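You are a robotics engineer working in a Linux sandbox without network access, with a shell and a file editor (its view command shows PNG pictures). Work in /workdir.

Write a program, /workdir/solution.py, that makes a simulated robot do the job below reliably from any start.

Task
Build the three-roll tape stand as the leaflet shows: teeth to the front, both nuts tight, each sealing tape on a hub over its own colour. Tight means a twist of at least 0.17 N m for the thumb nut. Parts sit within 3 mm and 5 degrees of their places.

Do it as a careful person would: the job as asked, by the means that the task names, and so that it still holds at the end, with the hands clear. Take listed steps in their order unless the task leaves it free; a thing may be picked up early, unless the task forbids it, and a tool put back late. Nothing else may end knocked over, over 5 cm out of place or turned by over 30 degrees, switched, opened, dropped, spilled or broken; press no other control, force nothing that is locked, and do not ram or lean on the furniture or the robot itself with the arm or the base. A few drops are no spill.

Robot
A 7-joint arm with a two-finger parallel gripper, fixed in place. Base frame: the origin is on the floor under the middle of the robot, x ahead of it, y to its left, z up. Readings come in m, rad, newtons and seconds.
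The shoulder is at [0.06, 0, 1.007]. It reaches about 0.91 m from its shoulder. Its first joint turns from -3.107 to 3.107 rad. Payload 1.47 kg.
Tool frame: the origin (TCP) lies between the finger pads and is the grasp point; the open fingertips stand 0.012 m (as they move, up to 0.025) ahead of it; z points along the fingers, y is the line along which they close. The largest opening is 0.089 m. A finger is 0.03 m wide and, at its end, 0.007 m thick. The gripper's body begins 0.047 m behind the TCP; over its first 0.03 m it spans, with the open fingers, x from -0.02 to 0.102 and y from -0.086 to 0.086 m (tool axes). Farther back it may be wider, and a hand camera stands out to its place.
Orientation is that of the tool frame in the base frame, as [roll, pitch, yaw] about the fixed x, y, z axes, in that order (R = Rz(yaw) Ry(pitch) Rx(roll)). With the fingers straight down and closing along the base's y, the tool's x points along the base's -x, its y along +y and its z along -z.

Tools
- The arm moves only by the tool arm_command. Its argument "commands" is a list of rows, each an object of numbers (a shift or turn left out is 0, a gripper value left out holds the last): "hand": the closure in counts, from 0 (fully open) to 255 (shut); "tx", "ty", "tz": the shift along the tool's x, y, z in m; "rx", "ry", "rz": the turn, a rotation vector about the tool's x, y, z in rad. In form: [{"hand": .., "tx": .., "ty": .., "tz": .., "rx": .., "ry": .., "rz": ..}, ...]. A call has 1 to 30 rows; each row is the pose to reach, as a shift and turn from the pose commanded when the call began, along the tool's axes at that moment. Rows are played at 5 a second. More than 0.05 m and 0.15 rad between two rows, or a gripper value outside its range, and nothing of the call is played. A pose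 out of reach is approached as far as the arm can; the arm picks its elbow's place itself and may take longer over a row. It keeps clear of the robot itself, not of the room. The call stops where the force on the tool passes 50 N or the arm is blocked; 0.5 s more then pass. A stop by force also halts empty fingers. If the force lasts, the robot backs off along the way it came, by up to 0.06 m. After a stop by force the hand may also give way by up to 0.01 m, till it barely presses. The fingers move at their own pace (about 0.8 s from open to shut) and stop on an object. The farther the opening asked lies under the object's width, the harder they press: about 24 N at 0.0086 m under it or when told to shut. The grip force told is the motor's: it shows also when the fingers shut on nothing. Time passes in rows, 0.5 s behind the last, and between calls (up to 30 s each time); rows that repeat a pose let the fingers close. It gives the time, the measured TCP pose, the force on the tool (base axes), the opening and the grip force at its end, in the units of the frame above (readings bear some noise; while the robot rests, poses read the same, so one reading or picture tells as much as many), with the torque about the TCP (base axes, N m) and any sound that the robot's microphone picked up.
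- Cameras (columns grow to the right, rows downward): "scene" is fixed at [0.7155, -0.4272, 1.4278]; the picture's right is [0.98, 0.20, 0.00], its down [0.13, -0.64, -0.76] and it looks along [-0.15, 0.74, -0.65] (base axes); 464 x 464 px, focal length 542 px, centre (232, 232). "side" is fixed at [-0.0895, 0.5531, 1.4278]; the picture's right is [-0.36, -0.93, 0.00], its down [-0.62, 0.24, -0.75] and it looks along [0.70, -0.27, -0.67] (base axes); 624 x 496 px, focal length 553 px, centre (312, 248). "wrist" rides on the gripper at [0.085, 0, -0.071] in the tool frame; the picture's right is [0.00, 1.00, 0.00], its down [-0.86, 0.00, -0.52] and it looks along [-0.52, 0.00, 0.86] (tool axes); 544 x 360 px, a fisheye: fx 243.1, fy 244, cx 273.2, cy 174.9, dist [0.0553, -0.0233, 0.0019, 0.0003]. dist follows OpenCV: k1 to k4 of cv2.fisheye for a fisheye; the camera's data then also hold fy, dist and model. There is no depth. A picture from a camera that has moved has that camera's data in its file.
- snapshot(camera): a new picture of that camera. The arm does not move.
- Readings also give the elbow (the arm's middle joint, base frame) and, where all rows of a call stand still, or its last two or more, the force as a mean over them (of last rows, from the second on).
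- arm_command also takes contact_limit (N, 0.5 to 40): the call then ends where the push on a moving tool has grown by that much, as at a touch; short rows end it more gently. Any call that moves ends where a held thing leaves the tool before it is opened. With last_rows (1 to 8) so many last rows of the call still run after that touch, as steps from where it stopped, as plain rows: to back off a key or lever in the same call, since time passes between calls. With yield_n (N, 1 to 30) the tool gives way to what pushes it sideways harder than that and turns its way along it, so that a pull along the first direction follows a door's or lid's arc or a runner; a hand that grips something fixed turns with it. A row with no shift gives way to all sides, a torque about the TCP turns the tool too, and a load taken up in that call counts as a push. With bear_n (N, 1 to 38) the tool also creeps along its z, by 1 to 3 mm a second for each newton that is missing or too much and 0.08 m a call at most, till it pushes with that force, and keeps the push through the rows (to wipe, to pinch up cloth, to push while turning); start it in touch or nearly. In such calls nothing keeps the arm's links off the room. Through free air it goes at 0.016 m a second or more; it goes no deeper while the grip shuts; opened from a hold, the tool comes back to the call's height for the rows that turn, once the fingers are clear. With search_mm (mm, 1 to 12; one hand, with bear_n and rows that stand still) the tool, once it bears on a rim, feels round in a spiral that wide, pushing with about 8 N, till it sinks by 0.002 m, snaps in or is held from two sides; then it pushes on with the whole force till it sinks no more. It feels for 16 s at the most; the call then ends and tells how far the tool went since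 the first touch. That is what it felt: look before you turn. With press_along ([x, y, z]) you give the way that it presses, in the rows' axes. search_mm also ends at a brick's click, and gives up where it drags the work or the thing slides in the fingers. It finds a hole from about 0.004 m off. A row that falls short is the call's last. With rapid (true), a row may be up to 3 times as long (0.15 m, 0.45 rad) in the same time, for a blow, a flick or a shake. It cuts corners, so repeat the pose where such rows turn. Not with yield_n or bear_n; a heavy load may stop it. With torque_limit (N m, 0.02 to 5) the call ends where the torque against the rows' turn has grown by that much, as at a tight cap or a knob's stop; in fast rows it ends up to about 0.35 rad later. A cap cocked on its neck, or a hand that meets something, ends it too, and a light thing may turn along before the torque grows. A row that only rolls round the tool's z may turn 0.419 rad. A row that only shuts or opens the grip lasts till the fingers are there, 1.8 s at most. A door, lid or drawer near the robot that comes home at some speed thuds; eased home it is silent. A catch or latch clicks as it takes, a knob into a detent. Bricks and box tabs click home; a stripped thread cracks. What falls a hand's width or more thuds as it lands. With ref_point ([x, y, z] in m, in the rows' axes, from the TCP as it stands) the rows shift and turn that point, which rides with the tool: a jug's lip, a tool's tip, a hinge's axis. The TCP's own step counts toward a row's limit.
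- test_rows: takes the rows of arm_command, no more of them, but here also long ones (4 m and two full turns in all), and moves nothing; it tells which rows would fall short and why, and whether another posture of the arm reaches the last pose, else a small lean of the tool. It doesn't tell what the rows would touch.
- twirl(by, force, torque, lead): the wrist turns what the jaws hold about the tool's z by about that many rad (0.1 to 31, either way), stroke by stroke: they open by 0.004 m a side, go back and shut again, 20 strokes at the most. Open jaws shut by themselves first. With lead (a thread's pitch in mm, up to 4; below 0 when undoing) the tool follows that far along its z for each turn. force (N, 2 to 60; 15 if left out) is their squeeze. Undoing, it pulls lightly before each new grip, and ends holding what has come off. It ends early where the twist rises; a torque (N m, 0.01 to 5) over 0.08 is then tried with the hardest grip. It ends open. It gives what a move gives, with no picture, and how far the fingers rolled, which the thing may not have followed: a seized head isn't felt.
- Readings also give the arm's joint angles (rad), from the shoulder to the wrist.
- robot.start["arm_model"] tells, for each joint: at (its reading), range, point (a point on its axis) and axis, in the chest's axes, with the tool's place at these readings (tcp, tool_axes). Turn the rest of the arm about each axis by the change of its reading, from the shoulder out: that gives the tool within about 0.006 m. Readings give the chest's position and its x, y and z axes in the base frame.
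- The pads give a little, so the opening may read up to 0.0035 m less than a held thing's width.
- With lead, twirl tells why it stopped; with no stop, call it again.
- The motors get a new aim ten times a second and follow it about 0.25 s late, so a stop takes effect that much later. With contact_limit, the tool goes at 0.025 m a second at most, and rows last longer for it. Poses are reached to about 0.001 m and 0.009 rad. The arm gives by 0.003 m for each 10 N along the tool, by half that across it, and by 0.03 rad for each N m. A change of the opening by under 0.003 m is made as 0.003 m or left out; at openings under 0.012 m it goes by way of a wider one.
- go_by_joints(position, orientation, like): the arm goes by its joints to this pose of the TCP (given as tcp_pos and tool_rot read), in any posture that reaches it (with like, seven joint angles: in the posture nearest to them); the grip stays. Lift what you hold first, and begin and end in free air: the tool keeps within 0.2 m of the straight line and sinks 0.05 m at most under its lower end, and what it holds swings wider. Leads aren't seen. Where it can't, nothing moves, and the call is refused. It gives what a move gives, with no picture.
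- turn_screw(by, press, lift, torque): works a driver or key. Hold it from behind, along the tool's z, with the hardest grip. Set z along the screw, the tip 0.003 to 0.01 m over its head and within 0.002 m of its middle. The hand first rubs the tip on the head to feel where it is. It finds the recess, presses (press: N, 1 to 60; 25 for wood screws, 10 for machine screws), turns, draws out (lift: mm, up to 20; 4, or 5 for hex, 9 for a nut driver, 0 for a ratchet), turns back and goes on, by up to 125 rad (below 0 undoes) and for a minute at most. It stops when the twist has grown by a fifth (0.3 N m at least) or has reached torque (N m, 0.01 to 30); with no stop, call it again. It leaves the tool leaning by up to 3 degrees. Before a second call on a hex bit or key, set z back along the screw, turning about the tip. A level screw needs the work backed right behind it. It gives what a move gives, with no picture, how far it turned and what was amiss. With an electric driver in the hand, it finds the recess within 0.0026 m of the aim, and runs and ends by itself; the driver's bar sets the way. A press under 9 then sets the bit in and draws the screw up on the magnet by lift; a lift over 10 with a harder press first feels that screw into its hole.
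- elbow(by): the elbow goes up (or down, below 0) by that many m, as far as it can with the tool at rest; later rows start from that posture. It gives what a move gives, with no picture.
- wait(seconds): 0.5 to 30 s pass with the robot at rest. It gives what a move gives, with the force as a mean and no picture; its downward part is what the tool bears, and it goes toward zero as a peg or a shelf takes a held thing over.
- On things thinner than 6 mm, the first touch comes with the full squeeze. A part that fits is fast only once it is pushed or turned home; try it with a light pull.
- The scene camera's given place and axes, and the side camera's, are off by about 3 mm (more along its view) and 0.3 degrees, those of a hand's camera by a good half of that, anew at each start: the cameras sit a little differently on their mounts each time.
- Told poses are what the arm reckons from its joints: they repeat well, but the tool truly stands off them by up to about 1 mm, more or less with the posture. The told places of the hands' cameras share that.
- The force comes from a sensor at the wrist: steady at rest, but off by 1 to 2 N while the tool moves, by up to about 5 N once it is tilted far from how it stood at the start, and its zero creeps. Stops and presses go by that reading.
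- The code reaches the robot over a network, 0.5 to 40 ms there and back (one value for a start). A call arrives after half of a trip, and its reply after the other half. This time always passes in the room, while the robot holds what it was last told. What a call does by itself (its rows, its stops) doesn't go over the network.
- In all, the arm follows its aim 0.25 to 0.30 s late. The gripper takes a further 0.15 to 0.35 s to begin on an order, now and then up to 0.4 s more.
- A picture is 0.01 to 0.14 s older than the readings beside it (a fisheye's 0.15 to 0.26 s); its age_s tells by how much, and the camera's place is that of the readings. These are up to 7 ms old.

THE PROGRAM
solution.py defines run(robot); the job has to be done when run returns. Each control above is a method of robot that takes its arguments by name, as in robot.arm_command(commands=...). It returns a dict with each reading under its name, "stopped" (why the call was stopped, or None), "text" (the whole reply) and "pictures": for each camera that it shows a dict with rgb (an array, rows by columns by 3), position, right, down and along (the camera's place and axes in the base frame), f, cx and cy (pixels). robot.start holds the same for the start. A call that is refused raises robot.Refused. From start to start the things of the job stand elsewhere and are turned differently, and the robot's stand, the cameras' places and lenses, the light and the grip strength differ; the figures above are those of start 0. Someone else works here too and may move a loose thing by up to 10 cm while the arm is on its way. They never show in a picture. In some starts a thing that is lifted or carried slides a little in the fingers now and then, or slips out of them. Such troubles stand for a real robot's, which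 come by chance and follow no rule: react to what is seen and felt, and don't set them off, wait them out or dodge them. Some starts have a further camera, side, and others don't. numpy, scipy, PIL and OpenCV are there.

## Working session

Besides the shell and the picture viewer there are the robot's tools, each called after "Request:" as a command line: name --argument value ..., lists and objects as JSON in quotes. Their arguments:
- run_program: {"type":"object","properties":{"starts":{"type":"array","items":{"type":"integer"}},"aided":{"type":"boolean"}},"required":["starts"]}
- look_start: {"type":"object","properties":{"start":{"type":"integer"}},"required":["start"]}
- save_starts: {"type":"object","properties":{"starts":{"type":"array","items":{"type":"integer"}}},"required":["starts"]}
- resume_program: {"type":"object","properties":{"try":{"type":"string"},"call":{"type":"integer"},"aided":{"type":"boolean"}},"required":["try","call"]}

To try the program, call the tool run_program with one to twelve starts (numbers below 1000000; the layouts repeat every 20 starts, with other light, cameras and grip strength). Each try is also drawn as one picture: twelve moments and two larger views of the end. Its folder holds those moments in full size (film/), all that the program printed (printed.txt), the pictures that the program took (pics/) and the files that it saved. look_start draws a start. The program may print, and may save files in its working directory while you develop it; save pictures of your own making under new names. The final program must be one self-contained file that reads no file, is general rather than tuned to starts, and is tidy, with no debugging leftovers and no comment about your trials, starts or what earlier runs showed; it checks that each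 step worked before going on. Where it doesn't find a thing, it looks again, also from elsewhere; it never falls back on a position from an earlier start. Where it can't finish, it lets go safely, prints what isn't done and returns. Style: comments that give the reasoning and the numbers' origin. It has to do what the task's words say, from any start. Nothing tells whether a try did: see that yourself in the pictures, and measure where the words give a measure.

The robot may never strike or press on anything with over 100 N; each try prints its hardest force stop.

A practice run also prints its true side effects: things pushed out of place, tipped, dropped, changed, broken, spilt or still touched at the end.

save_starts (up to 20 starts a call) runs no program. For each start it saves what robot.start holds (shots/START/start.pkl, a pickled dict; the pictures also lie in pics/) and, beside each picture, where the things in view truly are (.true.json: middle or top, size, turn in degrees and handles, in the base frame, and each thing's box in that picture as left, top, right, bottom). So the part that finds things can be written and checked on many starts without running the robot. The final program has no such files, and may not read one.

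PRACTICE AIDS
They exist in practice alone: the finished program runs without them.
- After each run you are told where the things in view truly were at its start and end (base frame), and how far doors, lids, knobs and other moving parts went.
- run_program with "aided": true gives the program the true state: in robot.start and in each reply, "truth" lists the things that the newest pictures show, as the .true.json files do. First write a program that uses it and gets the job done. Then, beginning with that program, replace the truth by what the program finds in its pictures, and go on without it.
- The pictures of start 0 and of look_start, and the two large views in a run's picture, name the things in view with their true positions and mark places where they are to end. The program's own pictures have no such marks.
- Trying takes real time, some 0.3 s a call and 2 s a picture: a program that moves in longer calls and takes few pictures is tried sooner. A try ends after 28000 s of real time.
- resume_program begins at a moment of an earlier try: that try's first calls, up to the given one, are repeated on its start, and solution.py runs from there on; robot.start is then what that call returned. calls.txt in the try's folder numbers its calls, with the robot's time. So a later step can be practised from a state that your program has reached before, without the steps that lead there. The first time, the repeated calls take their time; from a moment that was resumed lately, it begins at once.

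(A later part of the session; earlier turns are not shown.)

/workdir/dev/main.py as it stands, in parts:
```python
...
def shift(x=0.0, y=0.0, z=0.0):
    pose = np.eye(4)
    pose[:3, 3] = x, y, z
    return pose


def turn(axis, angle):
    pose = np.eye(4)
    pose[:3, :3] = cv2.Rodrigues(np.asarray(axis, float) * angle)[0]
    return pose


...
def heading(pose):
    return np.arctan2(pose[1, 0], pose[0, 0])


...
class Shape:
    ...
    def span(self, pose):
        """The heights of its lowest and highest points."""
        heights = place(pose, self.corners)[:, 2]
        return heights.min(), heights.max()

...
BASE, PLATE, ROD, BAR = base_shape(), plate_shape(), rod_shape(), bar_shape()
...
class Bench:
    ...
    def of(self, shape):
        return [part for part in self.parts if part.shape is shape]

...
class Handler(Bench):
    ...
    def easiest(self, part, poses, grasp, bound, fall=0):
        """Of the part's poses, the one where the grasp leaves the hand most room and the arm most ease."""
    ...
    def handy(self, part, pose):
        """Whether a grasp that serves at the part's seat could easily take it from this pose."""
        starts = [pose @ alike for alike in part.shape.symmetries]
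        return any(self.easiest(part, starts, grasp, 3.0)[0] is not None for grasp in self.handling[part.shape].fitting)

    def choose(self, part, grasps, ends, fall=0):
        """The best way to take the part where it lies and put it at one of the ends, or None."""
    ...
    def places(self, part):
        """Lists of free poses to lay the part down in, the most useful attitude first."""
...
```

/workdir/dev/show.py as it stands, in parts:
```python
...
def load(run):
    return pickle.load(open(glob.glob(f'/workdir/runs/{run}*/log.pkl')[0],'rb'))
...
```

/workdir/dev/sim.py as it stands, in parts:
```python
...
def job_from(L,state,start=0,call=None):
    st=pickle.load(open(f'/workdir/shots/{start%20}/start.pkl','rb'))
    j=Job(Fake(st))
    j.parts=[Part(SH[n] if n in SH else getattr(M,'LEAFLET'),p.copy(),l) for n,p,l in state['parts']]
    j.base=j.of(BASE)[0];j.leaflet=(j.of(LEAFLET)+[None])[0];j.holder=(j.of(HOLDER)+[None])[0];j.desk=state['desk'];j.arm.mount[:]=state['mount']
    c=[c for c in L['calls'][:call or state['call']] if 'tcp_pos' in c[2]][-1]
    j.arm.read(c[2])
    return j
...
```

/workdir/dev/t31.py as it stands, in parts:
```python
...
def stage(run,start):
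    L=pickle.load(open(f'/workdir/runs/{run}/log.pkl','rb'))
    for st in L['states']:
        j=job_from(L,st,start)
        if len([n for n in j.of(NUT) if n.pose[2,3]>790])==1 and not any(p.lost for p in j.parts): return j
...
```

```bash
cd /workdir; cat src/a_head.py src/b_shapes.py
```

```text
"""Builds the three-roll tape stand: plates, guide rod, tear bar, nuts, rolls on hubs.

The program keeps a model of where every part is and always does the leaflet's first missing
step. A part that was moved, slipped or did not go home is searched for and taken up again
from wherever it lies. Parts are found with the wrist camera by matching edge models, since
sunlight can bleach their colours.

Lengths are in mm throughout; only class Arm speaks metres. A pose is a 4 x 4 matrix, in the
robot's base frame unless it is said to be in a part's.
"""
import functools
import itertools
from collections import namedtuple

import cv2
import numpy as np
from scipy.spatial import ConvexHull
from scipy.spatial.transform import Rotation

X, Y, Z = np.eye(3)
DEG = np.pi / 180
SAME = np.eye(4)


class Trouble(Exception):
    """A step did not work out."""


# ---------------------------------------------------------------- poses

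def shift(x=0.0, y=0.0, z=0.0):
    pose = np.eye(4)
    pose[:3, 3] = x, y, z
    return pose


def turn(axis, angle):
    pose = np.eye(4)
    pose[:3, :3] = cv2.Rodrigues(np.asarray(axis, float) * angle)[0]
    return pose


def yaws(step, span=360):
    return [turn(Z, angle * DEG) for angle in np.arange(0, span, step)]


def frame(origin, axes):
    pose = shift(*origin)
    pose[:3, :3] = Rotation.from_matrix(np.transpose(axes)).as_matrix()
    return pose


def nudge(step):
    """The pose for a shift and a rotation vector, six numbers in all."""
    return shift(*step[:3]) @ turn(step[3:], 1.0)


def gap(a, b):
    """Shift and rotation vector from pose a to pose b, along a's axes."""
    rel = inv(a) @ b
    return np.r_[rel[:3, 3], Rotation.from_matrix(rel[:3, :3]).as_rotvec()]


def inv(pose):
    return np.linalg.inv(pose)


def place(pose, points):
    return np.asarray(points, float) @ pose[:3, :3].T + pose[:3, 3]


def spot(pose):
    """The pose's place, with the base frame's axes."""
    return shift(*pose[:3, 3])


def heading(pose):
    return np.arctan2(pose[1, 0], pose[0, 0])


def apart(a, b):
    """Level distance between two poses."""
    return np.linalg.norm(a[:2, 3] - b[:2, 3])


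def backed(tool, distance):
    """The tool so far back up the steepest way that slides the pads along what is between them."""
    return shift(*distance * unit(Z - tool[2, 1] * tool[:3, 1])) @ tool


def unit(v):
    return v / (np.linalg.norm(v, axis=-1, keepdims=True) + 1e-12)


DOWN = turn(X, np.pi)  # fingers straight down, the camera's side toward +x
ABOUT = turn(Z, np.pi)
TIPPED, ROLLED = turn(Y, np.pi / 2), turn(X, np.pi / 2)


# ---------------------------------------------------------------- models of the parts

class Shape:
    """A part as sampled edges, to match in pictures, and convex solids, which hide and collide."""

    def __init__(self, name, step=4.0, round_=False, flips=(), lookalikes=(), lies=(SAME,)):
        self.name, self.step = name, step
        self.round = round_            # alike all round its z axis
        self.flips = [SAME, *flips]    # further turns that leave it as it is
        self.lookalikes = [SAME, *lookalikes]  # turns that change only its details
        self.lies = lies               # the ways it comes to lie on a level top
        self.points, self.tangents, self.corners = np.zeros((3, 0, 3))
        self.barrels, self.solids = [], []

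    def line(self, a, b):
        a, b = np.array(a, float), np.array(b, float)
        n = max(1, round(np.linalg.norm(b - a) / self.step))
        self.points = np.vstack([self.points, a + np.outer((np.arange(n) + 0.5) / n, b - a)])
        self.tangents = np.vstack([self.tangents, np.tile(unit(b - a), (n, 1))])

    def path(self, corners):
        for a, b in zip(corners, corners[1:]):
            self.line(a, b)

    def rectangle(self, x, y, z, wide, deep):
        self.path([(x + i * wide / 2, y + j * deep / 2, z)
                   for i, j in ((1, 1), (1, -1), (-1, -1), (-1, 1), (1, 1))])

    @staticmethod
    def spokes(axis, n):
        u = unit(np.cross(axis, np.eye(3)[abs(axis).argmin()]))
        angles = np.arange(n) * 2 * np.pi / n
        return np.outer(np.cos(angles), u) + np.outer(np.sin(angles), np.cross(axis, u))

    def ring(self, centre, radius):
        spokes = self.spokes(Z, max(10, round(2 * np.pi * radius / self.step)))
        self.points = np.vstack([self.points, centre + radius * spokes])
        self.tangents = np.vstack([self.tangents, np.cross(Z, spokes)])

    def solid(self, corners):
        self.corners = np.vstack([self.corners, corners])
        self.solids.append(np.unique(ConvexHull(corners).equations.round(6), axis=0))

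    def block(self, xs, ys, zs):
        self.solid(list(itertools.product(xs, ys, zs)))

    def board(self, x, y, top, wide, deep):
        """A block that stands on the desk, with its upper edges."""
        self.rectangle(x, y, top, wide, deep)
        self.block((x - wide / 2, x + wide / 2), (y - deep / 2, y + deep / 2), (0, top))

    def barrel(self, a, b, radius, outlined=True):
        a, b = np.array(a, float), np.array(b, float)
        rim = radius * self.spokes(unit(b - a), 16)
        self.solid(np.vstack([a + rim, b + rim]))
        if outlined:
            self.barrels.append((a, b, radius, max(1, round(np.linalg.norm(b - a) / self.step))))

    def add(self, other, pose=SAME):
        self.points = np.vstack([self.points, place(pose, other.points)])
        self.tangents = np.vstack([self.tangents, other.tangents @ pose[:3, :3].T])
        self.corners = np.vstack([self.corners, place(pose, other.corners)])
        self.solids += [planes @ inv(pose) for planes in other.solids]
        self.barrels += [(place(pose, a), place(pose, b), *rest) for a, b, *rest in other.barrels]
        return self

    def radius(self):
        return np.linalg.norm(self.corners, axis=1).max()

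    def symmetries(self):
        return [spin @ flip for flip in self.flips for spin in (yaws(15) if self.round else [SAME])]

    def span(self, pose):
        """The heights of its lowest and highest points."""
        heights = place(pose, self.corners)[:, 2]
        return heights.min(), heights.max()

    def offset(self, a, b):
        """The shift from pose a to pose b, and the angle between them as far as it makes a difference."""
        turns = [(inv(a) @ b @ flip)[:3, :3] for flip in self.flips]
        cosine = max(turned[2, 2] if self.round else (turned.trace() - 1) / 2 for turned in turns)
        return b[:3, 3] - a[:3, 3], np.arccos(np.clip(cosine, -1, 1))

    def hides(self, eye, points):
        """Which points a solid hides from the eye. Solids shrink by 0.3 mm to spare their own edges."""
        hidden = np.zeros(len(points), bool)
        for planes in self.solids:
            room = -(planes[:, :3] @ eye + planes[:, 3] + 0.3)
            rate = (points - eye) @ planes[:, :3].T
            cross = room / np.where(rate == 0, 1e-9, rate)
            enter = np.where(rate < 0, cross, 0).max(1).clip(0)
            hidden |= enter < np.where(rate >= 0, cross, 1).min(1).clip(max=1)
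        return hidden

    def clearance(self, points):
        """About how far the nearest of the points stays outside the solids."""
        return min((points @ planes[:, :3].T + planes[:, 3]).max(1).min() for planes in self.solids)

    def outline(self, eye):
        """Points and tangents of the edges and barrel contours that the eye sees."""
        points, tangents = [self.points], [self.tangents]
        for a, b, radius, n in self.barrels:
            along = unit(b - a)
            out = eye - a - along * ((eye - a) @ along)
            lean = radius / max(np.linalg.norm(out), radius)
            for side in (-1, 1) if lean < 1 else ():
                rim = lean * unit(out) + side * np.sqrt(1 - lean ** 2) * np.cross(along, unit(out))
                points.append(a + radius * rim + np.outer((np.arange(n) + 0.5) / n, b - a))
                tangents.append(np.tile(along, (n, 1)))
        points, tangents = np.vstack(points), np.vstack(tangents)
        seen = ~self.hides(eye, points)
        return points[seen], tangents[seen]


def separation(shape, pose, other, other_pose):
    """About how far two things are apart; below zero where they overlap."""
    rel = inv(pose) @ other_pose
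    coarse = np.linalg.norm(rel[:3, 3]) - shape.radius - other.radius
    if coarse > 40:
        return coarse
    return min(shape.clearance(place(rel, np.vstack([other.points, other.corners]))),
               other.clearance(place(inv(rel), np.vstack([shape.points, shape.corners]))))


# Sizes were measured on the kit. The base's axes: x to the right, y to the back, z up from the desk.
DESK = 730.0  # a first guess for the search; the look at the base measures it
BASE_TOP, SLOT_FLOOR, POST_TOP, STUD_TOP = 24.0, 14.0, 58.0, 79.0
SLOTS = (-63.0, -21.0, 21.0, 63.0)
BAYS = (-42.0, 0.0, 42.0)
STUD_X, STUD_Y = 88.0, -50.0
ROD_Y, ROD_Z = -22.0, SLOT_FLOOR + 38.0      # the rod's axis in the plates' front notches
AXLE_Y, AXLE_Z = 24.0, SLOT_FLOOR + 45.5     # a hub's axis in their rear notches


def base_shape():
    s = Shape("base", 5.0, lookalikes=[ABOUT])
    s.board(0, 0, BASE_TOP, 208, 144)
    for x in SLOTS:
        s.rectangle(x, 0, BASE_TOP, 13, 121.3)
    s.step = 3.0
    for x in BAYS:
        s.rectangle(x, AXLE_Y, BASE_TOP, 24, 30)  # the colour patches
    for x in (-STUD_X, STUD_X):
        s.barrel((x, STUD_Y, BASE_TOP), (x, STUD_Y, POST_TOP), 8)
        s.ring((x, STUD_Y, POST_TOP), 8)
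        s.barrel((x, STUD_Y, POST_TOP), (x, STUD_Y, STUD_TOP), 3, outlined=False)
    return s


def plate_shape():
    """Origin in the middle of the lower edge, axes as the base's once the plate stands in it."""
    s = Shape("cheek plate", 3.0, lookalikes=[ABOUT], lies=[SAME, TIPPED, inv(TIPPED)])
    front = [(-60, 44), (-29, 44), (-26.4, 40), (-26.4, 34)]
    middle = [(-17.6, 34), (-17.6, 41), (0, 56), (18, 56), (20.5, 52), (20.5, 42.5)]
    rear = [(27.5, 42.5), (27.5, 52), (30, 56), (48, 56), (60, 40)]
    profile = [(-60, 0)] + front + middle + rear + [(60, 0)]
    for x in (-6, 6):
        s.path([(x, y, z) for y, z in profile + profile[:1]])
    for y, z in profile:
        s.line((-6, y, z), (6, y, z))
    for piece in (front, middle, rear, [(-60, 34), (60, 34)], [(20, 42.5), (28, 42.5)]):
        s.solid([(x, y, h) for x in (-6, 6) for y, z in piece for h in (0, z)])
    return s


def rod_shape():
    """Origin in the middle, z along it. The 8 mm shaft mirrors the room and looks a little thinner."""
    s = Shape("guide rod", 2.0, round_=True, flips=[DOWN], lies=[TIPPED])
    for side in (-1, 1):
        s.barrel(side * 71 * Z, side * 85 * Z, 7)
        s.ring(side * 71 * Z, 7)
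        s.ring(side * 85 * Z, 7)
    s.step = 6.0
    for z in range(-71, 70, 24):  # in pieces, so that collision tests meet corners all along it
        s.barrel(z * Z, min(z + 24, 71) * Z, 3.8)
    return s


def bar_shape():
    """Origin in the middle of the underside, x along it, the toothed blade along the -y edge."""
    s = Shape("tear bar", 4.0, lookalikes=[ABOUT],
              lies=[SAME, ROLLED, inv(ROLLED), turn(X, -163 * DEG)])
    s.line((-100, 10, 8), (100, 10, 8))
    s.barrel((-72, -9.1, 14.3), (72, -9.1, 14.3), 1.2)  # the teeth shine as a ridge
    s.rectangle(0, 0, 0, 200, 20)
    s.step = 2.0
    for side in (-1, 1):
        s.path([(side * 73, -10, 8), (side * 100, -10, 8), (side * 100, 10, 8)])
        for z in (0.4, 7.9):
            s.ring((side * STUD_X, 0, z), 3.2)
    s.block((-100, 100), (-10, 10), (0.2, 8))
    s.block((-72, 72), (-10, -8.5), (0.2, 13.5))
    return s


def nut_shape():
    """Origin in the middle. The knurled wheel stands on a narrow boss."""
    s = Shape("thumb nut", 2.0, round_=True, lookalikes=[shift(z=4) @ DOWN], lies=[SAME, TIPPED, DOWN])
    s.barrel(-3 * Z, 7 * Z, 11.5)
    s.barrel(-7 * Z, -3 * Z, 6, outlined=False)
    for z, radius in ((7, 11.5), (7, 3), (-3, 11.5), (-7, 3)):
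        s.ring(z * Z, radius)
    return s


def hub_shape():
    """Origin in the middle of the barrel, z toward the flange. Loose, it lies on two of its rims."""
    s = Shape("roll hub", 2.0, round_=True, lies=[turn(Y, tilt * DEG) for tilt in (0, 82, 42, 153, 180)])
    s.ring(13.5 * Z, 15.5)
    s.barrel(12 * Z, 13.5 * Z, 15.5, outlined=False)
    s.barrel(-12 * Z, 12 * Z, 12)
    s.ring(-12 * Z, 12)
    s.barrel(-20 * Z, 20 * Z, 3, outlined=False)
    return s


def tape_shape(name="sealing tape", cored=True):
    """Origin in the middle."""
    s = Shape(name, 3.0, round_=True, flips=cored * [DOWN], lies=[SAME, TIPPED])
    s.barrel(-12 * Z, 12 * Z, 29)
    for side in (-1, 1):
        s.ring(side * 12 * Z, 29)
        if cored or side < 0:
            s.ring(side * 12 * Z, 12.8)
    return s


def roll_shape(proud=0):
    return tape_shape("tape on its hub", cored=False).add(HUB, shift(z=proud))


def rack_shape():
    s = Shape("plate rack")
    s.board(0, 0, 14, 144, 140)
    for x in (-54, -18, 18, 54):
        s.rectangle(x, 0, 14, 14, 122)
    return s


def cradle_shape():
    s = Shape("rest of rod and bar")
    s.board(0, 0, 4, 220, 100)
    for x in (-54, 54):
        s.board(x, 0, 16, 7, 100)
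        s.block((x - 3.5, x + 3.5), (18, 38), (16, 21))
    return s


def holder_shape():
    s = Shape("roll holder")
    s.board(0, 0, 14, 140, 256)
    for x in (8.5, 48.5):
        s.board(x, 0, 25, 6, 246)
    for y in (-90, 0, 90):
        s.ring((-46, y, 14), 3.7)
    return s


def leaflet_shape():
    """An A3 board that leans back; origin under the middle of its lower edge, y to the back."""
    s = Shape("leaflet", 8.0)
    face = Shape("face", 8.0)
    face.rectangle(0, 148.5, 0, 420, 297)
    face.rectangle(152, 62, 0, 92, 61)  # the dark picture "from above"
    for a, b in (((-200, 137), (200, 137)), *(((x, 8), (x, 265)) for x in (-100, 0, 100))):
        face.line((*a, 0), (*b, 0))
    s.add(face, shift(z=5.5) @ turn(X, 60 * DEG))
    s.solid([(x, y, z) for x in (-210, 210) for y, z in ((0, 0), (0, 5.5), (148.5, 262.5), (160, 0))])
    return s


BASE, PLATE, ROD, BAR = base_shape(), plate_shape(), rod_shape(), bar_shape()
NUT, HUB, TAPE = nut_shape(), hub_shape(), tape_shape()
ROLL = roll_shape()
RACK, CRADLE, HOLDER, LEAFLET = rack_shape(), cradle_shape(), holder_shape(), leaflet_shape()
STANDING = (BASE, RACK, CRADLE, HOLDER, LEAFLET)  # these are never tipped over
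RAIL_PLACES = [shift(28.5, y, 37) for y in (-90, 0, 90)]

# The kit's holders, and where each has room for which part.
STATIONS = (
    (RACK, [(PLATE, shift(x, 0, 6)) for x in (-54, -18, 18, 54)]),
    (CRADLE, [(ROD, shift(0, 28, 20) @ TIPPED), (BAR, shift(0, -22, 16))]),
    (HOLDER, [(TAPE, pose) for pose in RAIL_PLACES] + [(HUB, shift(-46, y, 26)) for y in (-90, 0, 90)]),
)


# ---------------------------------------------------------------- models of the hand

def tip_reach(width):
    """How far the fingertips stand ahead of the TCP: they swing on links 55 mm long (12 to 25 mm)."""
    return np.sqrt(55 ** 2 - (width / 2 - 9) ** 2) - 29.4


def pads_shape(width):
    """The edges of the two finger pads that face the wrist camera, in the tool frame."""
    s = Shape("pads", 1.5)
    tip, half = tip_reach(width) - 2.2, 14.6
    for side in (-1, 1):
        inner = side * (width / 2 + 0.1)
        s.line((-half, inner, tip - 32), (-half, inner, tip - 3))
        s.line((-half + 3, inner, tip), (half - 3, inner, tip))
    return s


@functools.lru_cache(maxsize=None)
def fingers_shape(width, opening, margin=0.0):
    """What pads, brackets and links sweep between two openings, and a margin round the pads."""
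    s = Shape("fingers")
    tip, inner, outer = tip_reach(width), width / 2, opening / 2
    for side in (-1, 1):
        s.block((-15 - margin, 15 + margin), (side * (inner - margin / 2), side * (outer + 7 + margin)),
                (tip - 42, tip + margin / 3))
        s.block((-12, 12), (side * inner, side * (outer + 15)), (tip - 50, tip - 13))
        links = ((inner, tip - 38), (outer + 19, tip - 38), (outer + 45, tip - 62), (0, -70), (70, -70))
        s.solid([(x, side * y, z) for x in (-18, 18) for y, z in links])
    return s


def body_shape():
    """The gripper's body with its camera, the box on its other side, and the wrist behind them."""
    s = Shape("body", 6.0)
    s.block((-20, 102), (-45, 45), (-77, -47))
    s.rectangle(41, 0, -47, 122, 90)
    s.block((-55, -20), (-18, 18), (-116, -80))
    s.rectangle(-37.5, 0, -80, 35, 36)
    s.barrel(-77 * Z, -250 * Z, 42, outlined=False)
    return s


BODY = body_shape()


@functools.lru_cache(maxsize=None)
def hand_shape(width, opening):
    return Shape("hand").add(fingers_shape(width, opening)).add(BODY)
```

```bash
cd /workdir; cat src/e_job.py; cat dev/sim.py; cat dev/drops.py
```

```text
# ---------------------------------------------------------------- knowing where things are

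class Part:
    def __init__(self, shape, pose, lost=False):
        self.shape, self.pose = shape, pose
        self.lost = lost      # it has to be searched for
        self.plain = 0.33     # the least support that confirms it; a part that is absent gets up to 0.25
        self.failures = 0     # tries to take it that came to nothing
        self.decoys = []      # poses where it seemed to be, but wasn't
        self.strayed = False  # it was found off its place, so it may be in the way
        self.fast = False     # the nuts hold it to the base, so it can't have gone anywhere
        self.tight = False


def spun(shape, pose):
    """The same attitude; a round part is spun about its axis so that its y is level."""
    return pose @ turn(Z, np.arctan2(-pose[2, 1], -pose[2, 0])) if shape.round else pose


def levelled(shape, pose):
    """The pose tipped into the nearest attitude in which the part can rest on a level top."""
    pose = spun(shape, pose)
    ups = [pose[:3, :3] @ lie[2, :3] for lie in (*shape.lies, SAME, DOWN, ROLLED, inv(ROLLED))]
    up = max(ups, key=lambda up: up[2])
    middle = shift(*place(pose, shape.corners.mean(0)))
    return middle @ turn(unit(np.cross(up, Z)), np.arccos(min(up[2], 1))) @ inv(middle) @ pose


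def sits(shape, pose, seat):
    """Inside the task's 3 mm and 5 degrees by what the camera may err; and fully down."""
    step, angle = shape.offset(seat, pose)
    return np.linalg.norm(step) < 2.6 and abs(step[2]) < 2 and angle < 3.5 * DEG


class Bench:
    """The things on the desk, and the looks that keep their poses up to date."""

    def __init__(self, robot):
        self.arm = Arm(robot, self.clearance)
        self.parts, self.base, self.holder, self.leaflet = [], None, None, None
        self.held, self.grip = None, None  # the part in the fingers, and its pose in the tool frame
        self.desk = DESK
        self.panorama = []                 # the first views of the whole desk

    def of(self, shape):
        return [part for part in self.parts if part.shape is shape]

    def others(self, *parts):
        return [(other.shape, other.pose) for other in self.parts if other not in parts and not other.lost]

    def clearance(self, points, *but):
        return min((shape.clearance(place(inv(pose), points)) for shape, pose in self.others(*but)), default=np.inf)

    def riders(self, carrier):
        """The parts that lie on the base or on a holder."""
        if carrier.shape not in STANDING:
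            return []
        return [part for part in self.parts if part.shape not in STANDING and part is not self.held and not part.lost
                and carrier.shape.clearance(place(inv(carrier.pose), [[*part.pose[:2, 3], self.desk + 2]])) < 0]

    def update(self, part, pose):
        for rider in self.riders(part):
            rider.pose = pose @ inv(part.pose) @ rider.pose
        part.pose, part.lost = pose, False

    # ------------------------------------------------------------ moving about

    def aloft(self, tool, load=np.inf):
        """The pose straight above, 25 mm clear of everything and of the finished stand's 90 mm.

        `load` is the height of the foot of a part that is yet to be taken there.
        """
        hand = hand_shape(18, 89)
        tops = [part.shape.span(part.pose)[1] for part in self.parts if part not in (self.held, self.leaflet)]
        top = self.desk + np.clip(max(tops, default=0) - self.desk, 90, 125)  # a plate on end is the tallest
        lowest = min(hand.span(tool)[0], self.held.shape.span(tool @ self.grip)[0] if self.held else load)
        tool = shift(z=max(top + 25 - lowest, 0)) @ tool
        while self.leaflet and separation(hand, tool, LEAFLET, self.leaflet.pose) < 10:
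            tool = shift(z=20) @ tool  # the leaflet leans back, so there is more room higher up
        return tool

    def rise(self):
        if self.aloft(self.arm.pose)[2, 3] > self.arm.pose[2, 3] + 3:
            self.arm.move(self.aloft(self.arm.aim), within=25)

    def go(self, goal, then=(), opening=None):
        """Up, across and down to the goal, in a posture from which the poses `then` can follow."""
        self.rise()
        self.arm.travel(self.aloft(goal), [goal, *then], self.aloft)
        self.arm.move(goal, opening=opening)

    def look(self):
        view = self.arm.look()
        if self.held:
            self.held.pose = view.tool @ self.grip
        return view

    def look_at(self, point, yaw, lean, distance, opening=89):
        """A view of the point, shifted in or out if the arm needs it. `yaw` counts from outward."""
        arm = self.arm
        outward = shift(*point) @ turn(Z, arm.azimuth(shift(*point)))
        for shifted in np.arange(0, 400, 40) * (1 if arm.reach(outward) < 500 else -1):
            tool = self.aloft(outward @ shift(shifted) @ turn(Z, yaw * DEG) @ DOWN
                              @ turn(Y, lean * DEG) @ shift(15, 0, -distance))
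            if arm.posture(tool)[1] < 6:
                break
        self.go(tool, opening=None if self.held else opening)
        return self.look()

    def circle(self, pose, distance=110):
        """Three views of a place from all round."""
        return [self.look_at((*pose[:2, 3], self.desk + 30), yaw, lean, distance, opening)
                for yaw, lean, opening in ((-115, 8, 89), (0, 31, 50), (115, 8, 89))]

    def overview(self, again):
        """Views of all the desk within reach, from about the height where the arm starts."""
        views = []
        for azimuth in (-20, 35, 70) if again else (-40, 10, 55):
            point = place(shift(*self.arm.shoulder[:2], self.desk) @ turn(Z, azimuth * DEG), (600 - 50 * again) * X)
            views.append(self.look_at(point, 0, 33, 370))
        return views

    def changes(self):
        """Takes the first views of the whole desk again, to heed only what is new in them."""
        views = []
        for old in self.panorama:
            self.go(old.tool, opening=None if self.held else 89)
            views.append(self.look().since(old))
        return views

    # ------------------------------------------------------------ finding

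    def whole(self, carrier):
        """A standing thing and its riders as one shape, and the other things."""
        riders = self.riders(carrier)
        shape = Shape(carrier.shape.name, lookalikes=carrier.shape.lookalikes[1:]).add(carrier.shape)
        for rider in riders:
            shape.add(rider.shape, inv(carrier.pose) @ rider.pose)
        return shape if riders else carrier.shape, self.others(carrier, *riders)

    def spy_standing(self, part, views, centre, radius):
        """Searches the views for a thing that stands on the desk, among the edges of no known thing."""
        shape, others = self.whole(part)
        views = [view.without(others) for view in views]
        poses = search(views, shape, [SAME], np.array([*centre[:2, 3], self.desk]), radius, 0, 2.5)
        return best_of(views, shape, distinct(shape, poses, 8), (4, 4, 1, 0, 0, 0.05), others)

    def spy(self, part, views, centre, radius):
        """Like spy_standing, but a part may lie or lean on anything up to the plates' tops."""
        if part.shape in STANDING:
            return self.spy_standing(part, views, centre, radius)
        shape, others = part.shape, self.others(part)
        views = [view.without(others) for view in views]
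        cell = np.clip(shape.radius / 6, 3, 4)
        poses = search(views, shape, leans(shape), np.array([*centre[:2, 3], self.desk]), radius, 68, cell)
        poses = (pose for pose in poses if sum(view.in_frame(view.project(pose[:3, 3])) for view in views) > 1)
        # What seems afloat may rest on another lost part, so the very likeliest of those are tried too.
        poses = (pose for rank, pose in enumerate(poses) if self.credit(part, pose, 9) > (0 if rank < 30 else 0.9))
        fits = []
        for pose, support in shortlist(views, shape, [part.pose, *distinct(shape, poses, 40)],
                                       (4, 4, 4, 0.1, 0.1, 0.1), others, 7):
            # A free fit is often 10 degrees off, and with its two more freedoms it scores a little too well.
            level, borne = refine(views, shape, levelled(shape, pose), (2, 2, 2, 0, 0, 0.05), others)
            fits += [(level, borne * self.credit(part, level, 3)),
                     (pose, 0.87 * support * self.credit(part, pose, 4, leaning=True))]
        pose, support = max(fits, key=lambda fit: fit[1])
        return spun(shape, pose), support

    def fits_in(self, part, pose, margin, *but):
        """Whether the part would keep this margin from the desk and from other things."""
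        return part.shape.span(pose)[0] - self.desk > min(margin, -1) and all(
            separation(part.shape, pose, shape, at) > margin for shape, at in self.others(part, *but))

    def credit(self, part, pose, slack, leaning=False):
        """How far to believe in a pose: not at all inside a thing, far off or at a decoy; less if nothing bears it."""
        # Slots, holes and cores are modelled as solid, so an overlap with what has them proves nothing.
        hollow = [self.base, self.holder, *self.of(RACK), *self.of({HUB: TAPE, TAPE: HUB}.get(part.shape))]
        # The bright core of a bare tape looks like a hub's flange, so it counts among a hub's decoys.
        decoys = part.decoys + [tape.pose for tape in self.of(TAPE) if part.shape is HUB]
        if (self.clearance([pose[:3, 3]], part, self.leaflet) > 180 or not self.fits_in(part, pose, -slack, *hollow)
                or any(np.linalg.norm((pose - at)[:3, 3]) < 10 for at in decoys)):
            return 0.0
        gaps = [separation(part.shape, pose, shape, at) for shape, at in self.others(part)]
        return 1.0 if min(gaps + (not leaning) * [part.shape.span(pose)[0] - self.desk]) < slack else 0.65

    def stays(self, part, views):
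        """Whether the views show the part at its pose, and no worse than at any pose a little off."""
        if part.fast:
            return True
        others, shape = self.others(part), part.shape
        _, support = refine(views, shape, part.pose, (0.5, 0.5, 0.5, 0, 0, 0.004), others, (2.5, 1.5, 1.5))
        fits = [refine(views, shape, shift(z=height) @ part.pose, (2, 2, 2, 0.04, 0.04, 0.04), others, (6, 4, 2.5, 1.5))
                for height in (0, 4, 8)]
        pose, best = max(fits, key=lambda fit: fit[1])
        part.lost = best < part.plain or (support < 0.85 * best and not sits(shape, pose, part.pose))
        return not part.lost

    def review(self, views, centre):
        """Checks the things round a place, since one that fell or was moved may have taken others with it."""
        near = [part for part in self.parts if not part.lost and part is not self.leaflet and part is not self.held
                and apart(part.pose, centre) < 50 + part.shape.radius]
        for part in sorted(near, key=lambda part: part.shape not in STANDING):
            if part.shape not in STANDING:
                self.stays(part, views)
            elif not self.refit(part, views, 3):
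                pose, support = self.spy_standing(part, views, part.pose, 120)
                if support > part.plain:
                    self.update(part, pose)

    def find(self, part):
        """Searches round where the part was last, then all over the desk; only a close look counts.

        A weak find is taken only after the search elsewhere has brought nothing better.
        """
        last, decoys = part.pose, part.decoys
        guess, finds = last, []
        for attempt in range(7):
            views = self.circle(guess)
            if part.shape not in STANDING:
                self.review(views, guess)
                if attempt == 0 and self.credit(part, last, 4) and self.stays(part, views):
                    return views
            pose, support = self.spy(part, views, guess, 100 if attempt else 160)
            if apart(pose, guess) < 70 or support < 0.25:
                finds.append((support + 0.15 * (support > 0.2 and apart(pose, last) < 3), support, pose, views))
                merit, support, best, views = max(finds, key=lambda find: find[0])
                # With each vain search the bar sinks toward the 0.25 that a chance likeness can get.
                if merit > max(0.45 - 0.05 * len(finds), 0.27):
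                    part.plain, part.decoys = min(0.33, 0.6 * support), decoys  # it may show but faintly in this light
                    self.update(part, best)
                    part.strayed = True
                    return views
                part.decoys = part.decoys + [pose]
                views = self.changes() if len(finds) % 2 else self.overview(True)
                pose, _ = self.spy(part, views, last, 300)
            guess = pose
        part.decoys = []
        raise Trouble(f"the {part.shape.name} is nowhere to be seen")

    def refit(self, part, views, spread=2.0):
        """Follows a resting part from its last pose, if the views bear it out there."""
        pose, support = refine(views, part.shape, part.pose, (spread, spread, 1.0, 0, 0, spread / 100),
                               self.others(part), (6, 4, 2.5, 1.5, 1.5) if spread > 2 else (3, 2, 1.5))
        if support > part.plain:
            self.update(part, pose)
        return support > part.plain

    def track(self, part, views, spread=2.0):
        if not self.refit(part, views, spread):
            part.lost = True
            raise Trouble(f"the {part.shape.name} is not where it was")

    def survey(self):
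        """Finds the base, calibrates the camera on it, then finds the holders with their parts, and the nuts."""
        self.panorama = self.overview(False)
        views = list(self.panorama)
        self.base = Part(BASE, self.nowhere())
        close = self.discover(self.base, [], views, shift(*self.arm.shoulder) @ shift(300), 650)
        self.base.pose, _ = calibrate(close, self.base.pose)
        self.desk = self.base.pose[2, 3]
        patch = np.array(list(itertools.product((-7, 0, 7), AXLE_Y + np.array([-9, 0, 9]), [BASE_TOP])))
        patches = [sum(view.tint(place(self.base.pose @ shift(x), patch)) for view in close) for x in BAYS]
        views += close
        for holder, places in STATIONS:
            station = Part(holder, self.nowhere())
            parts = [Part(shape, station.pose @ pose) for shape, pose in places]
            close = self.discover(station, parts, views, self.base.pose, 450)
            for part in parts:
                poses = [part.pose @ alike for alike in part.shape.lookalikes]
                part.pose, support = best_of(close, part.shape, poses, (2, 2, 1, 0, 0, 0.02), self.others(part))
                part.lost = support < part.plain
            views += close
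        self.holder = self.of(HOLDER)[0]
        self.note_leaflet(views)
        for _ in range(2):
            nut = Part(NUT, self.base.pose)
            nut.pose, support = self.spy_standing(nut, views, self.base.pose, 400)
            nut.lost = support < nut.plain
            self.parts.append(nut)
        return patches, views

    def note_leaflet(self, views):
        """Adds the leaflet, which faces the robot, as an obstacle if it stands near the base."""
        leaflet = Part(LEAFLET, self.base.pose)
        facing = [turn(Z, self.arm.azimuth(leaflet.pose) + angle * DEG) for angle in range(-160, -19, 2)]
        poses = search(views, LEAFLET, [SAME], leaflet.pose[:3, 3], 300, 0, 3.0, facing)
        # Its long level edges leave its place along them open.
        poses = [pose @ shift(x) for pose in distinct(LEAFLET, poses, 20) for x in (-12, 0, 12)]
        leaflet.pose, support = best_of(views, LEAFLET, poses, (8, 8, 1, 0, 0, 0.03), self.others())
        if support > 0.3:
            self.leaflet = leaflet
            self.parts.append(leaflet)

    def nowhere(self):
        """A place for things that are yet to be found: behind the robot."""
        return shift(-1000, 0, self.desk)

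    def discover(self, carrier, riders, views, centre, radius):
        """Finds a thing that stands on the desk, with the parts on it. Returns the close views that confirm it."""
        self.parts += [carrier, *riders]
        for again in (False, True):
            if again:
                views += self.overview(True)
            pose, _ = self.spy_standing(carrier, views, centre, radius)
            close = self.circle(pose)
            shape, others = self.whole(carrier)
            pose, support = best_of(close, shape, [pose], (5, 5, 3, 0, 0, 0.05), others)
            if support > 0.25:
                self.update(carrier, pose)
                return close
        raise Trouble(f"the {carrier.shape.name} is nowhere to be seen")
"""Rebuilds a Job from a logged state, without a robot."""
from show import *
import main as M
class Fake:
    class Refused(Exception): pass
    def __init__(s,start): s.start=start
def job_from(L,state,start=0,call=None):
    st=pickle.load(open(f'/workdir/shots/{start%20}/start.pkl','rb'))
    j=Job(Fake(st))
    j.parts=[Part(SH[n] if n in SH else getattr(M,'LEAFLET'),p.copy(),l) for n,p,l in state['parts']]
    j.base=j.of(BASE)[0];j.leaflet=(j.of(LEAFLET)+[None])[0];j.holder=(j.of(HOLDER)+[None])[0];j.desk=state['desk'];j.arm.mount[:]=state['mount']
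    c=[c for c in L['calls'][:call or state['call']] if 'tcp_pos' in c[2]][-1]
    j.arm.read(c[2])
    return j
def spy_case(L,k,start=0):
    c=L['spies'][k];j=job_from(L,c,start);part=j.parts[c['index']] if c['index'] is not None else Part(SH[c['shape']],c['pose'])
    part.pose=c['pose'];V=[getview(L,i,j.arm.mount) for i in c['views']]
    return j,part,V,c
"""Development harness: opens the fingers on the way now and then, to practise the recoveries."""
import numpy as np,time,os
def make(chances,stop_after=None,skip_nuts=False,most=4):
    def hook(M,say):
        rng=np.random.default_rng(int(time.time()*1000)%2**31+os.getpid());done=[]
        carry=M.Handler.carry
        def c(s,end,above):
            p=s.held;a=s.arm
            if p not in done and len(done)<most and M.apart(end,p.pose)>60 and rng.random()<chances.get(p.shape.name,0):
                done.append(p);f=rng.uniform(0,1.1);goal=s.aloft(s.tool_for(M.shift(z=above)@end))
                def at(f):
                    f=min(f,1);g=M.gap(a.pose,goal);P=a.pose@M.nudge(g*f);P[:3,3]=a.pose[:3,3]+f*(goal[:3,3]-a.pose[:3,3]);return s.aloft(P)
                P,Q=at(f),at(f+rng.uniform(0,90)/M.apart(a.pose,goal))
                try:
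                    s.go(P)
                except M.Trouble as e:
                    say('harness',e);return carry(s,end,above)
                a.jaws(min(s.grasp.width+25,89));a.rest();a.jaws(0)
                say('DROP',p.shape.name,'f %.2f'%f,(a.pose@s.grip)[:3,3].round())
                try: s.go(Q)
                except M.Trouble: pass
                raise M.Trouble('dropped on purpose')
            return carry(s,end,above)
        M.Handler.carry=c
        progress=M.Job.progress
        def m(s):
            L,S=progress(s)
            if skip_nuts: L=[x for x in L if 'nut' not in x.name]
            if stop_after: L=[x for x in L if any(n in x.name for n in stop_after)]
            return L,S
        M.Job.progress=m
    return hook
def resumed(runs,then=None,moves=150):
    """Takes the job's state from the log of the try that is being resumed."""
    import glob,pickle,rec
    def hook(M,say):
        init=M.Job.__init__;found={}
        def i(s,robot):
            now=robot.start
            for f in [f for r in runs for f in glob.glob(f'/workdir/runs/{r}*/log.pkl')]:
                L=pickle.load(open(f,'rb'))
                k=[n for n,c in enumerate(L['calls']) if abs(c[2].get('t',-9)-now['t'])<40 and np.allclose(c[2]['tcp_pos'],now['tcp_pos'],atol=4e-4)]
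                S=[st for st in L['states'] if any(0<=st['call']-n-1<=2 for n in k)]
                if S: break
            st=S[0];n=int(f.split('start')[1].split('/')[0].split('_')[0]);say('resuming',f,st['call'])
            first=L.get('start') or pickle.load(open(f'/workdir/shots/{n%20}/start.pkl','rb'))
            robot.start=dict(first);init(s,robot);s.arm.read(now);rec.LOG['start']={k:v for k,v in first.items() if k!='pictures'}
            SH={x.name:x for x in vars(M).values() if isinstance(x,M.Shape)}
            s.parts=[M.Part(SH[a],p.copy(),l) for a,p,l in st['parts']]
            for p,d in zip(s.parts,st.get('more',[])): vars(p).update(d)
            if 'more' not in st:
                for p in s.parts: p.strayed=p.shape is M.PLATE and abs(p.pose[2,2])<.99
            s.base=s.of(M.BASE)[0];s.leaflet=(s.of(M.LEAFLET)+[None])[0];s.holder=s.of(M.HOLDER)[0];s.desk=st['desk'];s.arm.mount[:]=st['mount']
            s.tapes=[s.parts[k] for k in st['tapes']] if 'tapes' in st else s.of(M.TAPE)
            s.panorama=[M.View(d['picture'],d['tool'],d['width'],s.arm.mount) for d in L['views'][:3]]
        M.Job.__init__=i
        M.Job.survey=lambda s:(0,0);M.Job.match_colours=lambda s,a,b:None
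        adv=M.Job.advance;count=[0]
        def a(s):
            count[0]+=1;return count[0]<=moves and adv(s)
        M.Job.advance=a
        if then: then(M,say)
    return hook
```

```bash
cd /workdir/dev; cat ed.py; cat rec.py; cat > t32.py <<'EOF'
"""why is the bar stuck?"""
from sim import *
import sys,time
from collections import Counter
def stage(run,start):
    L=pickle.load(open(f'/workdir/runs/{run}/log.pkl','rb'))
    for st in L['states']:
        j=job_from(L,st,start)
        if len([n for n in j.of(PLATE) if n.pose[2,3]>742])==4 and j.of(ROD)[0].pose[2,3]>770 and j.of(BAR)[0].pose[2,3]<760 and not any(p.lost for p in j.parts): return j
j=stage(sys.argv[1],int(sys.argv[2]))
part=j.of(BAR)[0];sh=BAR
print([ (p.shape.name,p.pose[:3,3].round().tolist()) for p in j.parts])
P=list(j.places(part));print([len(p) for p in P])
for lie in sh.lies:
    at=P[1][0] if P[1] else part.pose
    part.pose=shift(*at[:2,3],j.desk)@shift(z=-sh.span(lie)[0])@turn(Z,heading(at))@lie
    n=[g for g in j.handling[sh].turning if j.easiest(part,[part.pose],g,30)[0] is not None]
    print(lie[2,:3].round(2),'start grasps',len(n),'handy',j.handy(part,part.pose))
    for k,ends in enumerate(P):
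        w=j.choose(part,n,ends)
        print('   ',k,len(ends),w and ((w.start@w.grasp.pose)[2,:3].round(2),(w.end@w.grasp.pose)[2,:3].round(2),w.grasp.width,round(w.grasp.cost,2)))
EOF
time python t32.py 032_start77 17
```

```text
def sub(f,a,b):
    f='/workdir/src/'+f;s=open(f).read();assert s.count(a)==1,(f,a,s.count(a));open(f,'w').write(s.replace(a,b))
def between(f,a,z,b):
    """replace from the start of a up to (not including) z"""
    f='/workdir/src/'+f;s=open(f).read();assert s.count(a)==1,(f,a,s.count(a));i=s.index(a);j=s.index(z,i+len(a)) if z else len(s);open(f,'w').write(s[:i]+b+s[j:])
"""Development recorder: keeps every view, fit and call of a run, and logs the job's decisions."""
import sys,pickle,json,time,contextlib,traceback
import numpy as np
LOG={'views':[],'fits':[],'calls':[],'spies':[],'states':[]}
NAMES={'base':'tape stand base','tape on its hub':'sealing tape'}
def truth_near(M,part,pose=None):
    c=part.shape.corners;c=M.place(part.pose if pose is None else pose,(c.min(0)+c.max(0))/2)
    L=[t for d in [k[2] for k in LOG['calls'] if k[0]=='snapshot'][-1:] for t in d.get('truth',[]) if t['name']==NAMES.get(part.shape.name,part.shape.name)]
    if not L: return ''
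    t=min(L,key=lambda t:np.linalg.norm(np.array(t['centre'])*1000-c))
    return f"err {(c-np.array(t['centre'])*1000).round(0)} tilt {t['tilt']}"
def g6(M,a,b): return (M.gap(a,b)*[1,1,1,1e3,1e3,1e3]).round(1)
def install(M,robot):
    np.set_printoptions(precision=1,suppress=True,linewidth=200)
    t0=time.time()
    def say(*a): print(f"[{len(LOG['calls'])} v{len(LOG['views'])-1} {time.time()-t0:.0f}s]",*a)
    init=M.View.__init__
    def vinit(s,picture,tool,width,mount,heeded=None):
        init(s,picture,tool,width,mount,heeded)
        if heeded is not None: s.n=[i for i,d in enumerate(LOG['views']) if d['picture'] is picture][0];return
        s.n=len(LOG['views'])
        LOG['views'].append(dict(picture=picture,tool=tool.copy(),width=width,mount=mount.copy()))
    M.View.__init__=vinit
    ref=M.refine;last=[0]
    def refine(views,shape,pose,*a,**k):
        p,q=ref(views,shape,pose,*a,**k);last[0]=q
        return p,q
    M.refine=refine
    def keep(views,part,pose,q): LOG['fits'].append(dict(views=[v.n for v in views],shape=part.shape.name,after=pose.copy(),support=q,mount=views[0].mount.copy()))
    def state(s): return dict(parts=[(p.shape.name,p.pose.copy(),p.lost) for p in s.parts],more=[{k:v for k,v in vars(p).items() if k not in('shape','pose','lost')} for p in s.parts],tapes=[s.parts.index(t) for t in s.tapes],held=s.held is not None,desk=s.desk,mount=s.arm.mount.copy(),call=len(LOG['calls']))
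    def wrap(cls,name):
        f=getattr(cls,name)
        def deco(g): setattr(cls,name,lambda s,*a,**k:g(f,s,*a,**k))
        return deco
    @wrap(M.Bench,'refit')
    def _(f,s,part,views,*a):
        b=part.pose;r=f(s,part,views,*a);keep(views,part,part.pose,last[0])
        say('  refit',part.shape.name,g6(M,b,part.pose),'%.2f'%last[0],'' if r else 'WEAK '+truth_near(M,part));return r
    bo=M.best_of
    def best_of(views,shape,poses,*a):
        p,q=bo(views,shape,poses,*a);part=M.Part(shape,poses[0]);keep(views,part,p,q)
        say('  best',shape.name,p[:3,3].round(0),'up',p[2,:3].round(2).tolist(),'%.2f'%q,truth_near(M,part,p));return p,q
    M.best_of=best_of
    for nm in ('spy','spy_standing'):
      @wrap(M.Bench,nm)
      def _(f,s,part,views,centre,radius,**k):
        LOG['spies'].append(dict(state(s),shape=part.shape.name,pose=part.pose.copy(),views=[v.n for v in views],centre=centre.copy(),radius=radius,k=k,index=s.parts.index(part) if part in s.parts else None));n=len(LOG['spies'])-1
        p,q=f(s,part,views,centre,radius,**k);LOG['spies'][n]['found']=(p,q);say('spy',n,'r',radius,part.shape.name,p[:3,3].round(0),'up',p[2,:3].round(2).tolist(),'%.2f'%q,truth_near(M,part,p));return p,q
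    @wrap(M.Bench,'stays')
    def _(f,s,part,views):
        if part.fast: return f(s,part,views)
        Q=[];M.refine=lambda *a,**k:(Q.append(ref(*a,**k)),Q[-1])[1]
        try: r=f(s,part,views)
        finally: M.refine=refine
        p,q=max(Q[1:],key=lambda t:t[1]);keep(views,part,part.pose,Q[0][1])
        say('  stays' if r else '  GONE',part.shape.name,len(views),'%.2f/%.2f'%(Q[0][1],q),g6(M,part.pose,p).round().astype(int),truth_near(M,part));return r
    @wrap(M.Handler,'regrip')
    def _(f,s,view):
        b=s.grip;f(s,view);p=s.held;q=ref([view],p.shape,p.pose,(.1,.1,.1,0,0,0),reaches=(1.5,))[1];keep([view],p,p.pose,q)
        d=(M.gap(np.eye(4),s.grip@M.inv(b))*[1,1,1,1e3,1e3,1e3]).round(1)
        say('  held',p.shape.name,d,'%.2f'%q,'w%.1f'%s.arm.width,truth_near(M,p),'SLID' if np.linalg.norm(d[:3])>2.5 else '')
    @wrap(M.Handler,'choose')
    def _(f,s,part,*a):
        w=f(s,part,*a)
        say('choose',part.shape.name,w and ('cost %.1f w%d lean %.0f/%.0f room %.1f'%(w.grasp.cost,w.grasp.width,*[np.degrees(np.arcsin((p@w.grasp.pose)[2,0])) for p in (w.start,w.end)],s.room(w.start@w.grasp.pose,w.grasp,part)),w.end[:3,3].round().tolist(),w.end[2,:3].round(1).tolist()));return w
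    @wrap(M.Arm,'feel')
    def _(f,s,*a):
        n=len(LOG['calls']);r=f(s,*a);say('  feel left %.1f'%r,'calls',len(LOG['calls'])-n,s.force);return r
    @wrap(M.Handler,'offer')
    def _(f,s,target,seat):
        r=f(s,target,seat);say('  offer',r,s.held and g6(M,target.pose@seat,s.arm.pose@s.grip));return r
    @wrap(M.Handler,'rake')
    def _(f,s,part):
        b=part.pose;r=f(s,part);say('RAKE',part.shape.name,r,b[:3,3].round(),(part.pose-b)[:3,3].round());return r
    @wrap(M.Job,'find_tape')
    def _(f,s,tape):
        f(s,tape);say('tape is',tape.shape.name,tape.pose[:3,3].round(),tape.pose[2,:3].round(2))
    @wrap(M.Job,'advance')
    def _(f,s):
        LOG['states'].append(state(s));say('ADVANCE',[x.name for x in s.progress()[0]][:1],[p.shape.name for p in s.parts if p.lost]);return f(s)
    @wrap(M.Job,'tighten')
    def _(f,s,nut,seat):
        n=len(LOG['calls']);f(s,nut,seat)
        say('  tight',nut.tight,[(round(c[2]['fingers rolled'],1),(c[2]['stopped'] or '')[4:9]) for c in LOG['calls'][n:] if c[0]=='twirl'],[c[2]['wrist_torque'][2] for c in LOG['calls'][n:] if c[0]=='arm_command' and c[1]['commands'][-1]['rz']==.075])
    return say
class Spy:
    def __init__(s,r,cap): s.t0=time.time();s.cap=cap;s.r=r; s.start=r.start; s.Refused=r.Refused
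    def __getattr__(s,n):
        def f(**k):
            if time.time()-s.t0>s.cap: raise TimeoutError('real time cap')
            try: d=getattr(s.r,n)(**k)
            except s.r.Refused as e:
                LOG['calls'].append((n,k,{'refused':str(e)},len(LOG['views'])));print('REFUSED',n,e,k if n!='arm_command' else '');raise
            LOG['calls'].append((n,k,{a:b for a,b in d.items() if a not in('pictures','text')},len(LOG['views'])))
            for a in set(d)-KNOWN:
                if not a.startswith(('stopped in','stops so')) and SEEN.get(a)!=d[a]: SEEN.update({a:d[a]} if 'hardest' in a else {});print('NEWKEY',len(LOG['calls']),n,a,d[a])
            if d.get('stopped') and 'contact_limit' not in k and n!='twirl': print('   STOP',len(LOG['calls']),n,d['stopped'][:90])
            return d
        return f
SEEN={}
KNOWN={'taken','stopped','text','t','tcp_pos','tool_rot','ft_force','wrist_torque','width','grasp_force','joint angles','elbow','chest position','chest axes','pictures','truth','mean force','fingers rolled','strokes',"joints allow a turn about the tool's z of",'the tool went since the first touch'}
def main(M,robot,hook=None,cap=1800):
    out=open('log.txt','w',buffering=1)
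    try:
        with contextlib.redirect_stdout(out):
            say=install(M,robot);LOG['start']={k:v for k,v in robot.start.items() if k!='pictures'}
            if hook: hook(M,say)
            M.run(Spy(robot,cap))
    except Exception as e:
        traceback.print_exc(file=out);print('FAILED',repr(e))
    finally:
        pickle.dump(LOG,open('log.pkl','wb'));out.close()
        print(open('log.txt').read().splitlines()[-1][:200])
[('base', [523.0, 294.0, 730.0]), ('plate rack', [362.0, 503.0, 730.0]), ('cheek plate', [474.0, 333.0, 744.0]), ('cheek plate', [506.0, 307.0, 744.0]), ('cheek plate', [539.0, 280.0, 744.0]), ('cheek plate', [571.0, 254.0, 744.0]), ('rest of rod and bar', [220.0, 385.0, 731.0]), ('guide rod', [509.0, 277.0, 782.0]), ('tear bar', [206.0, 368.0, 745.0]), ('roll holder', [686.0, 120.0, 730.0]), ('sealing tape', [636.0, 40.0, 767.0]), ('sealing tape', [704.0, 98.0, 767.0]), ('sealing tape', [773.0, 157.0, 767.0]), ('roll hub', [588.0, 96.0, 757.0]), ('roll hub', [656.0, 154.0, 757.0]), ('roll hub', [725.0, 213.0, 757.0]), ('leaflet', [637.0, 403.0, 731.0]), ('thumb nut', [474.0, 151.0, 737.0]), ('thumb nut', [353.0, 232.0, 737.0])]
[0, 0, 0, 0, 0, 0]
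[0. 0. 1.] start grasps 14 handy True
    0 0 None
    1 0 None
    2 0 None
    3 0 None
    4 0 None
    5 0 None
[0. 1. 0.] start grasps 40 handy False
    0 0 None
    1 0 None
    2 0 None
    3 0 None
    4 0 None
    5 0 None
[-0. -1.  0.] start grasps 4 handy False
    0 0 None
    1 0 None
    2 0 None
    3 0 None
    4 0 None
    5 0 None
[ 0.   -0.29 -0.96] start grasps 0 handy False
    0 0 None
    1 0 None
    2 0 None
    3 0 None
    4 0 None
    5 0 None
real	0m10.380s
user	0m9.782s
sys	0m0.211s
```

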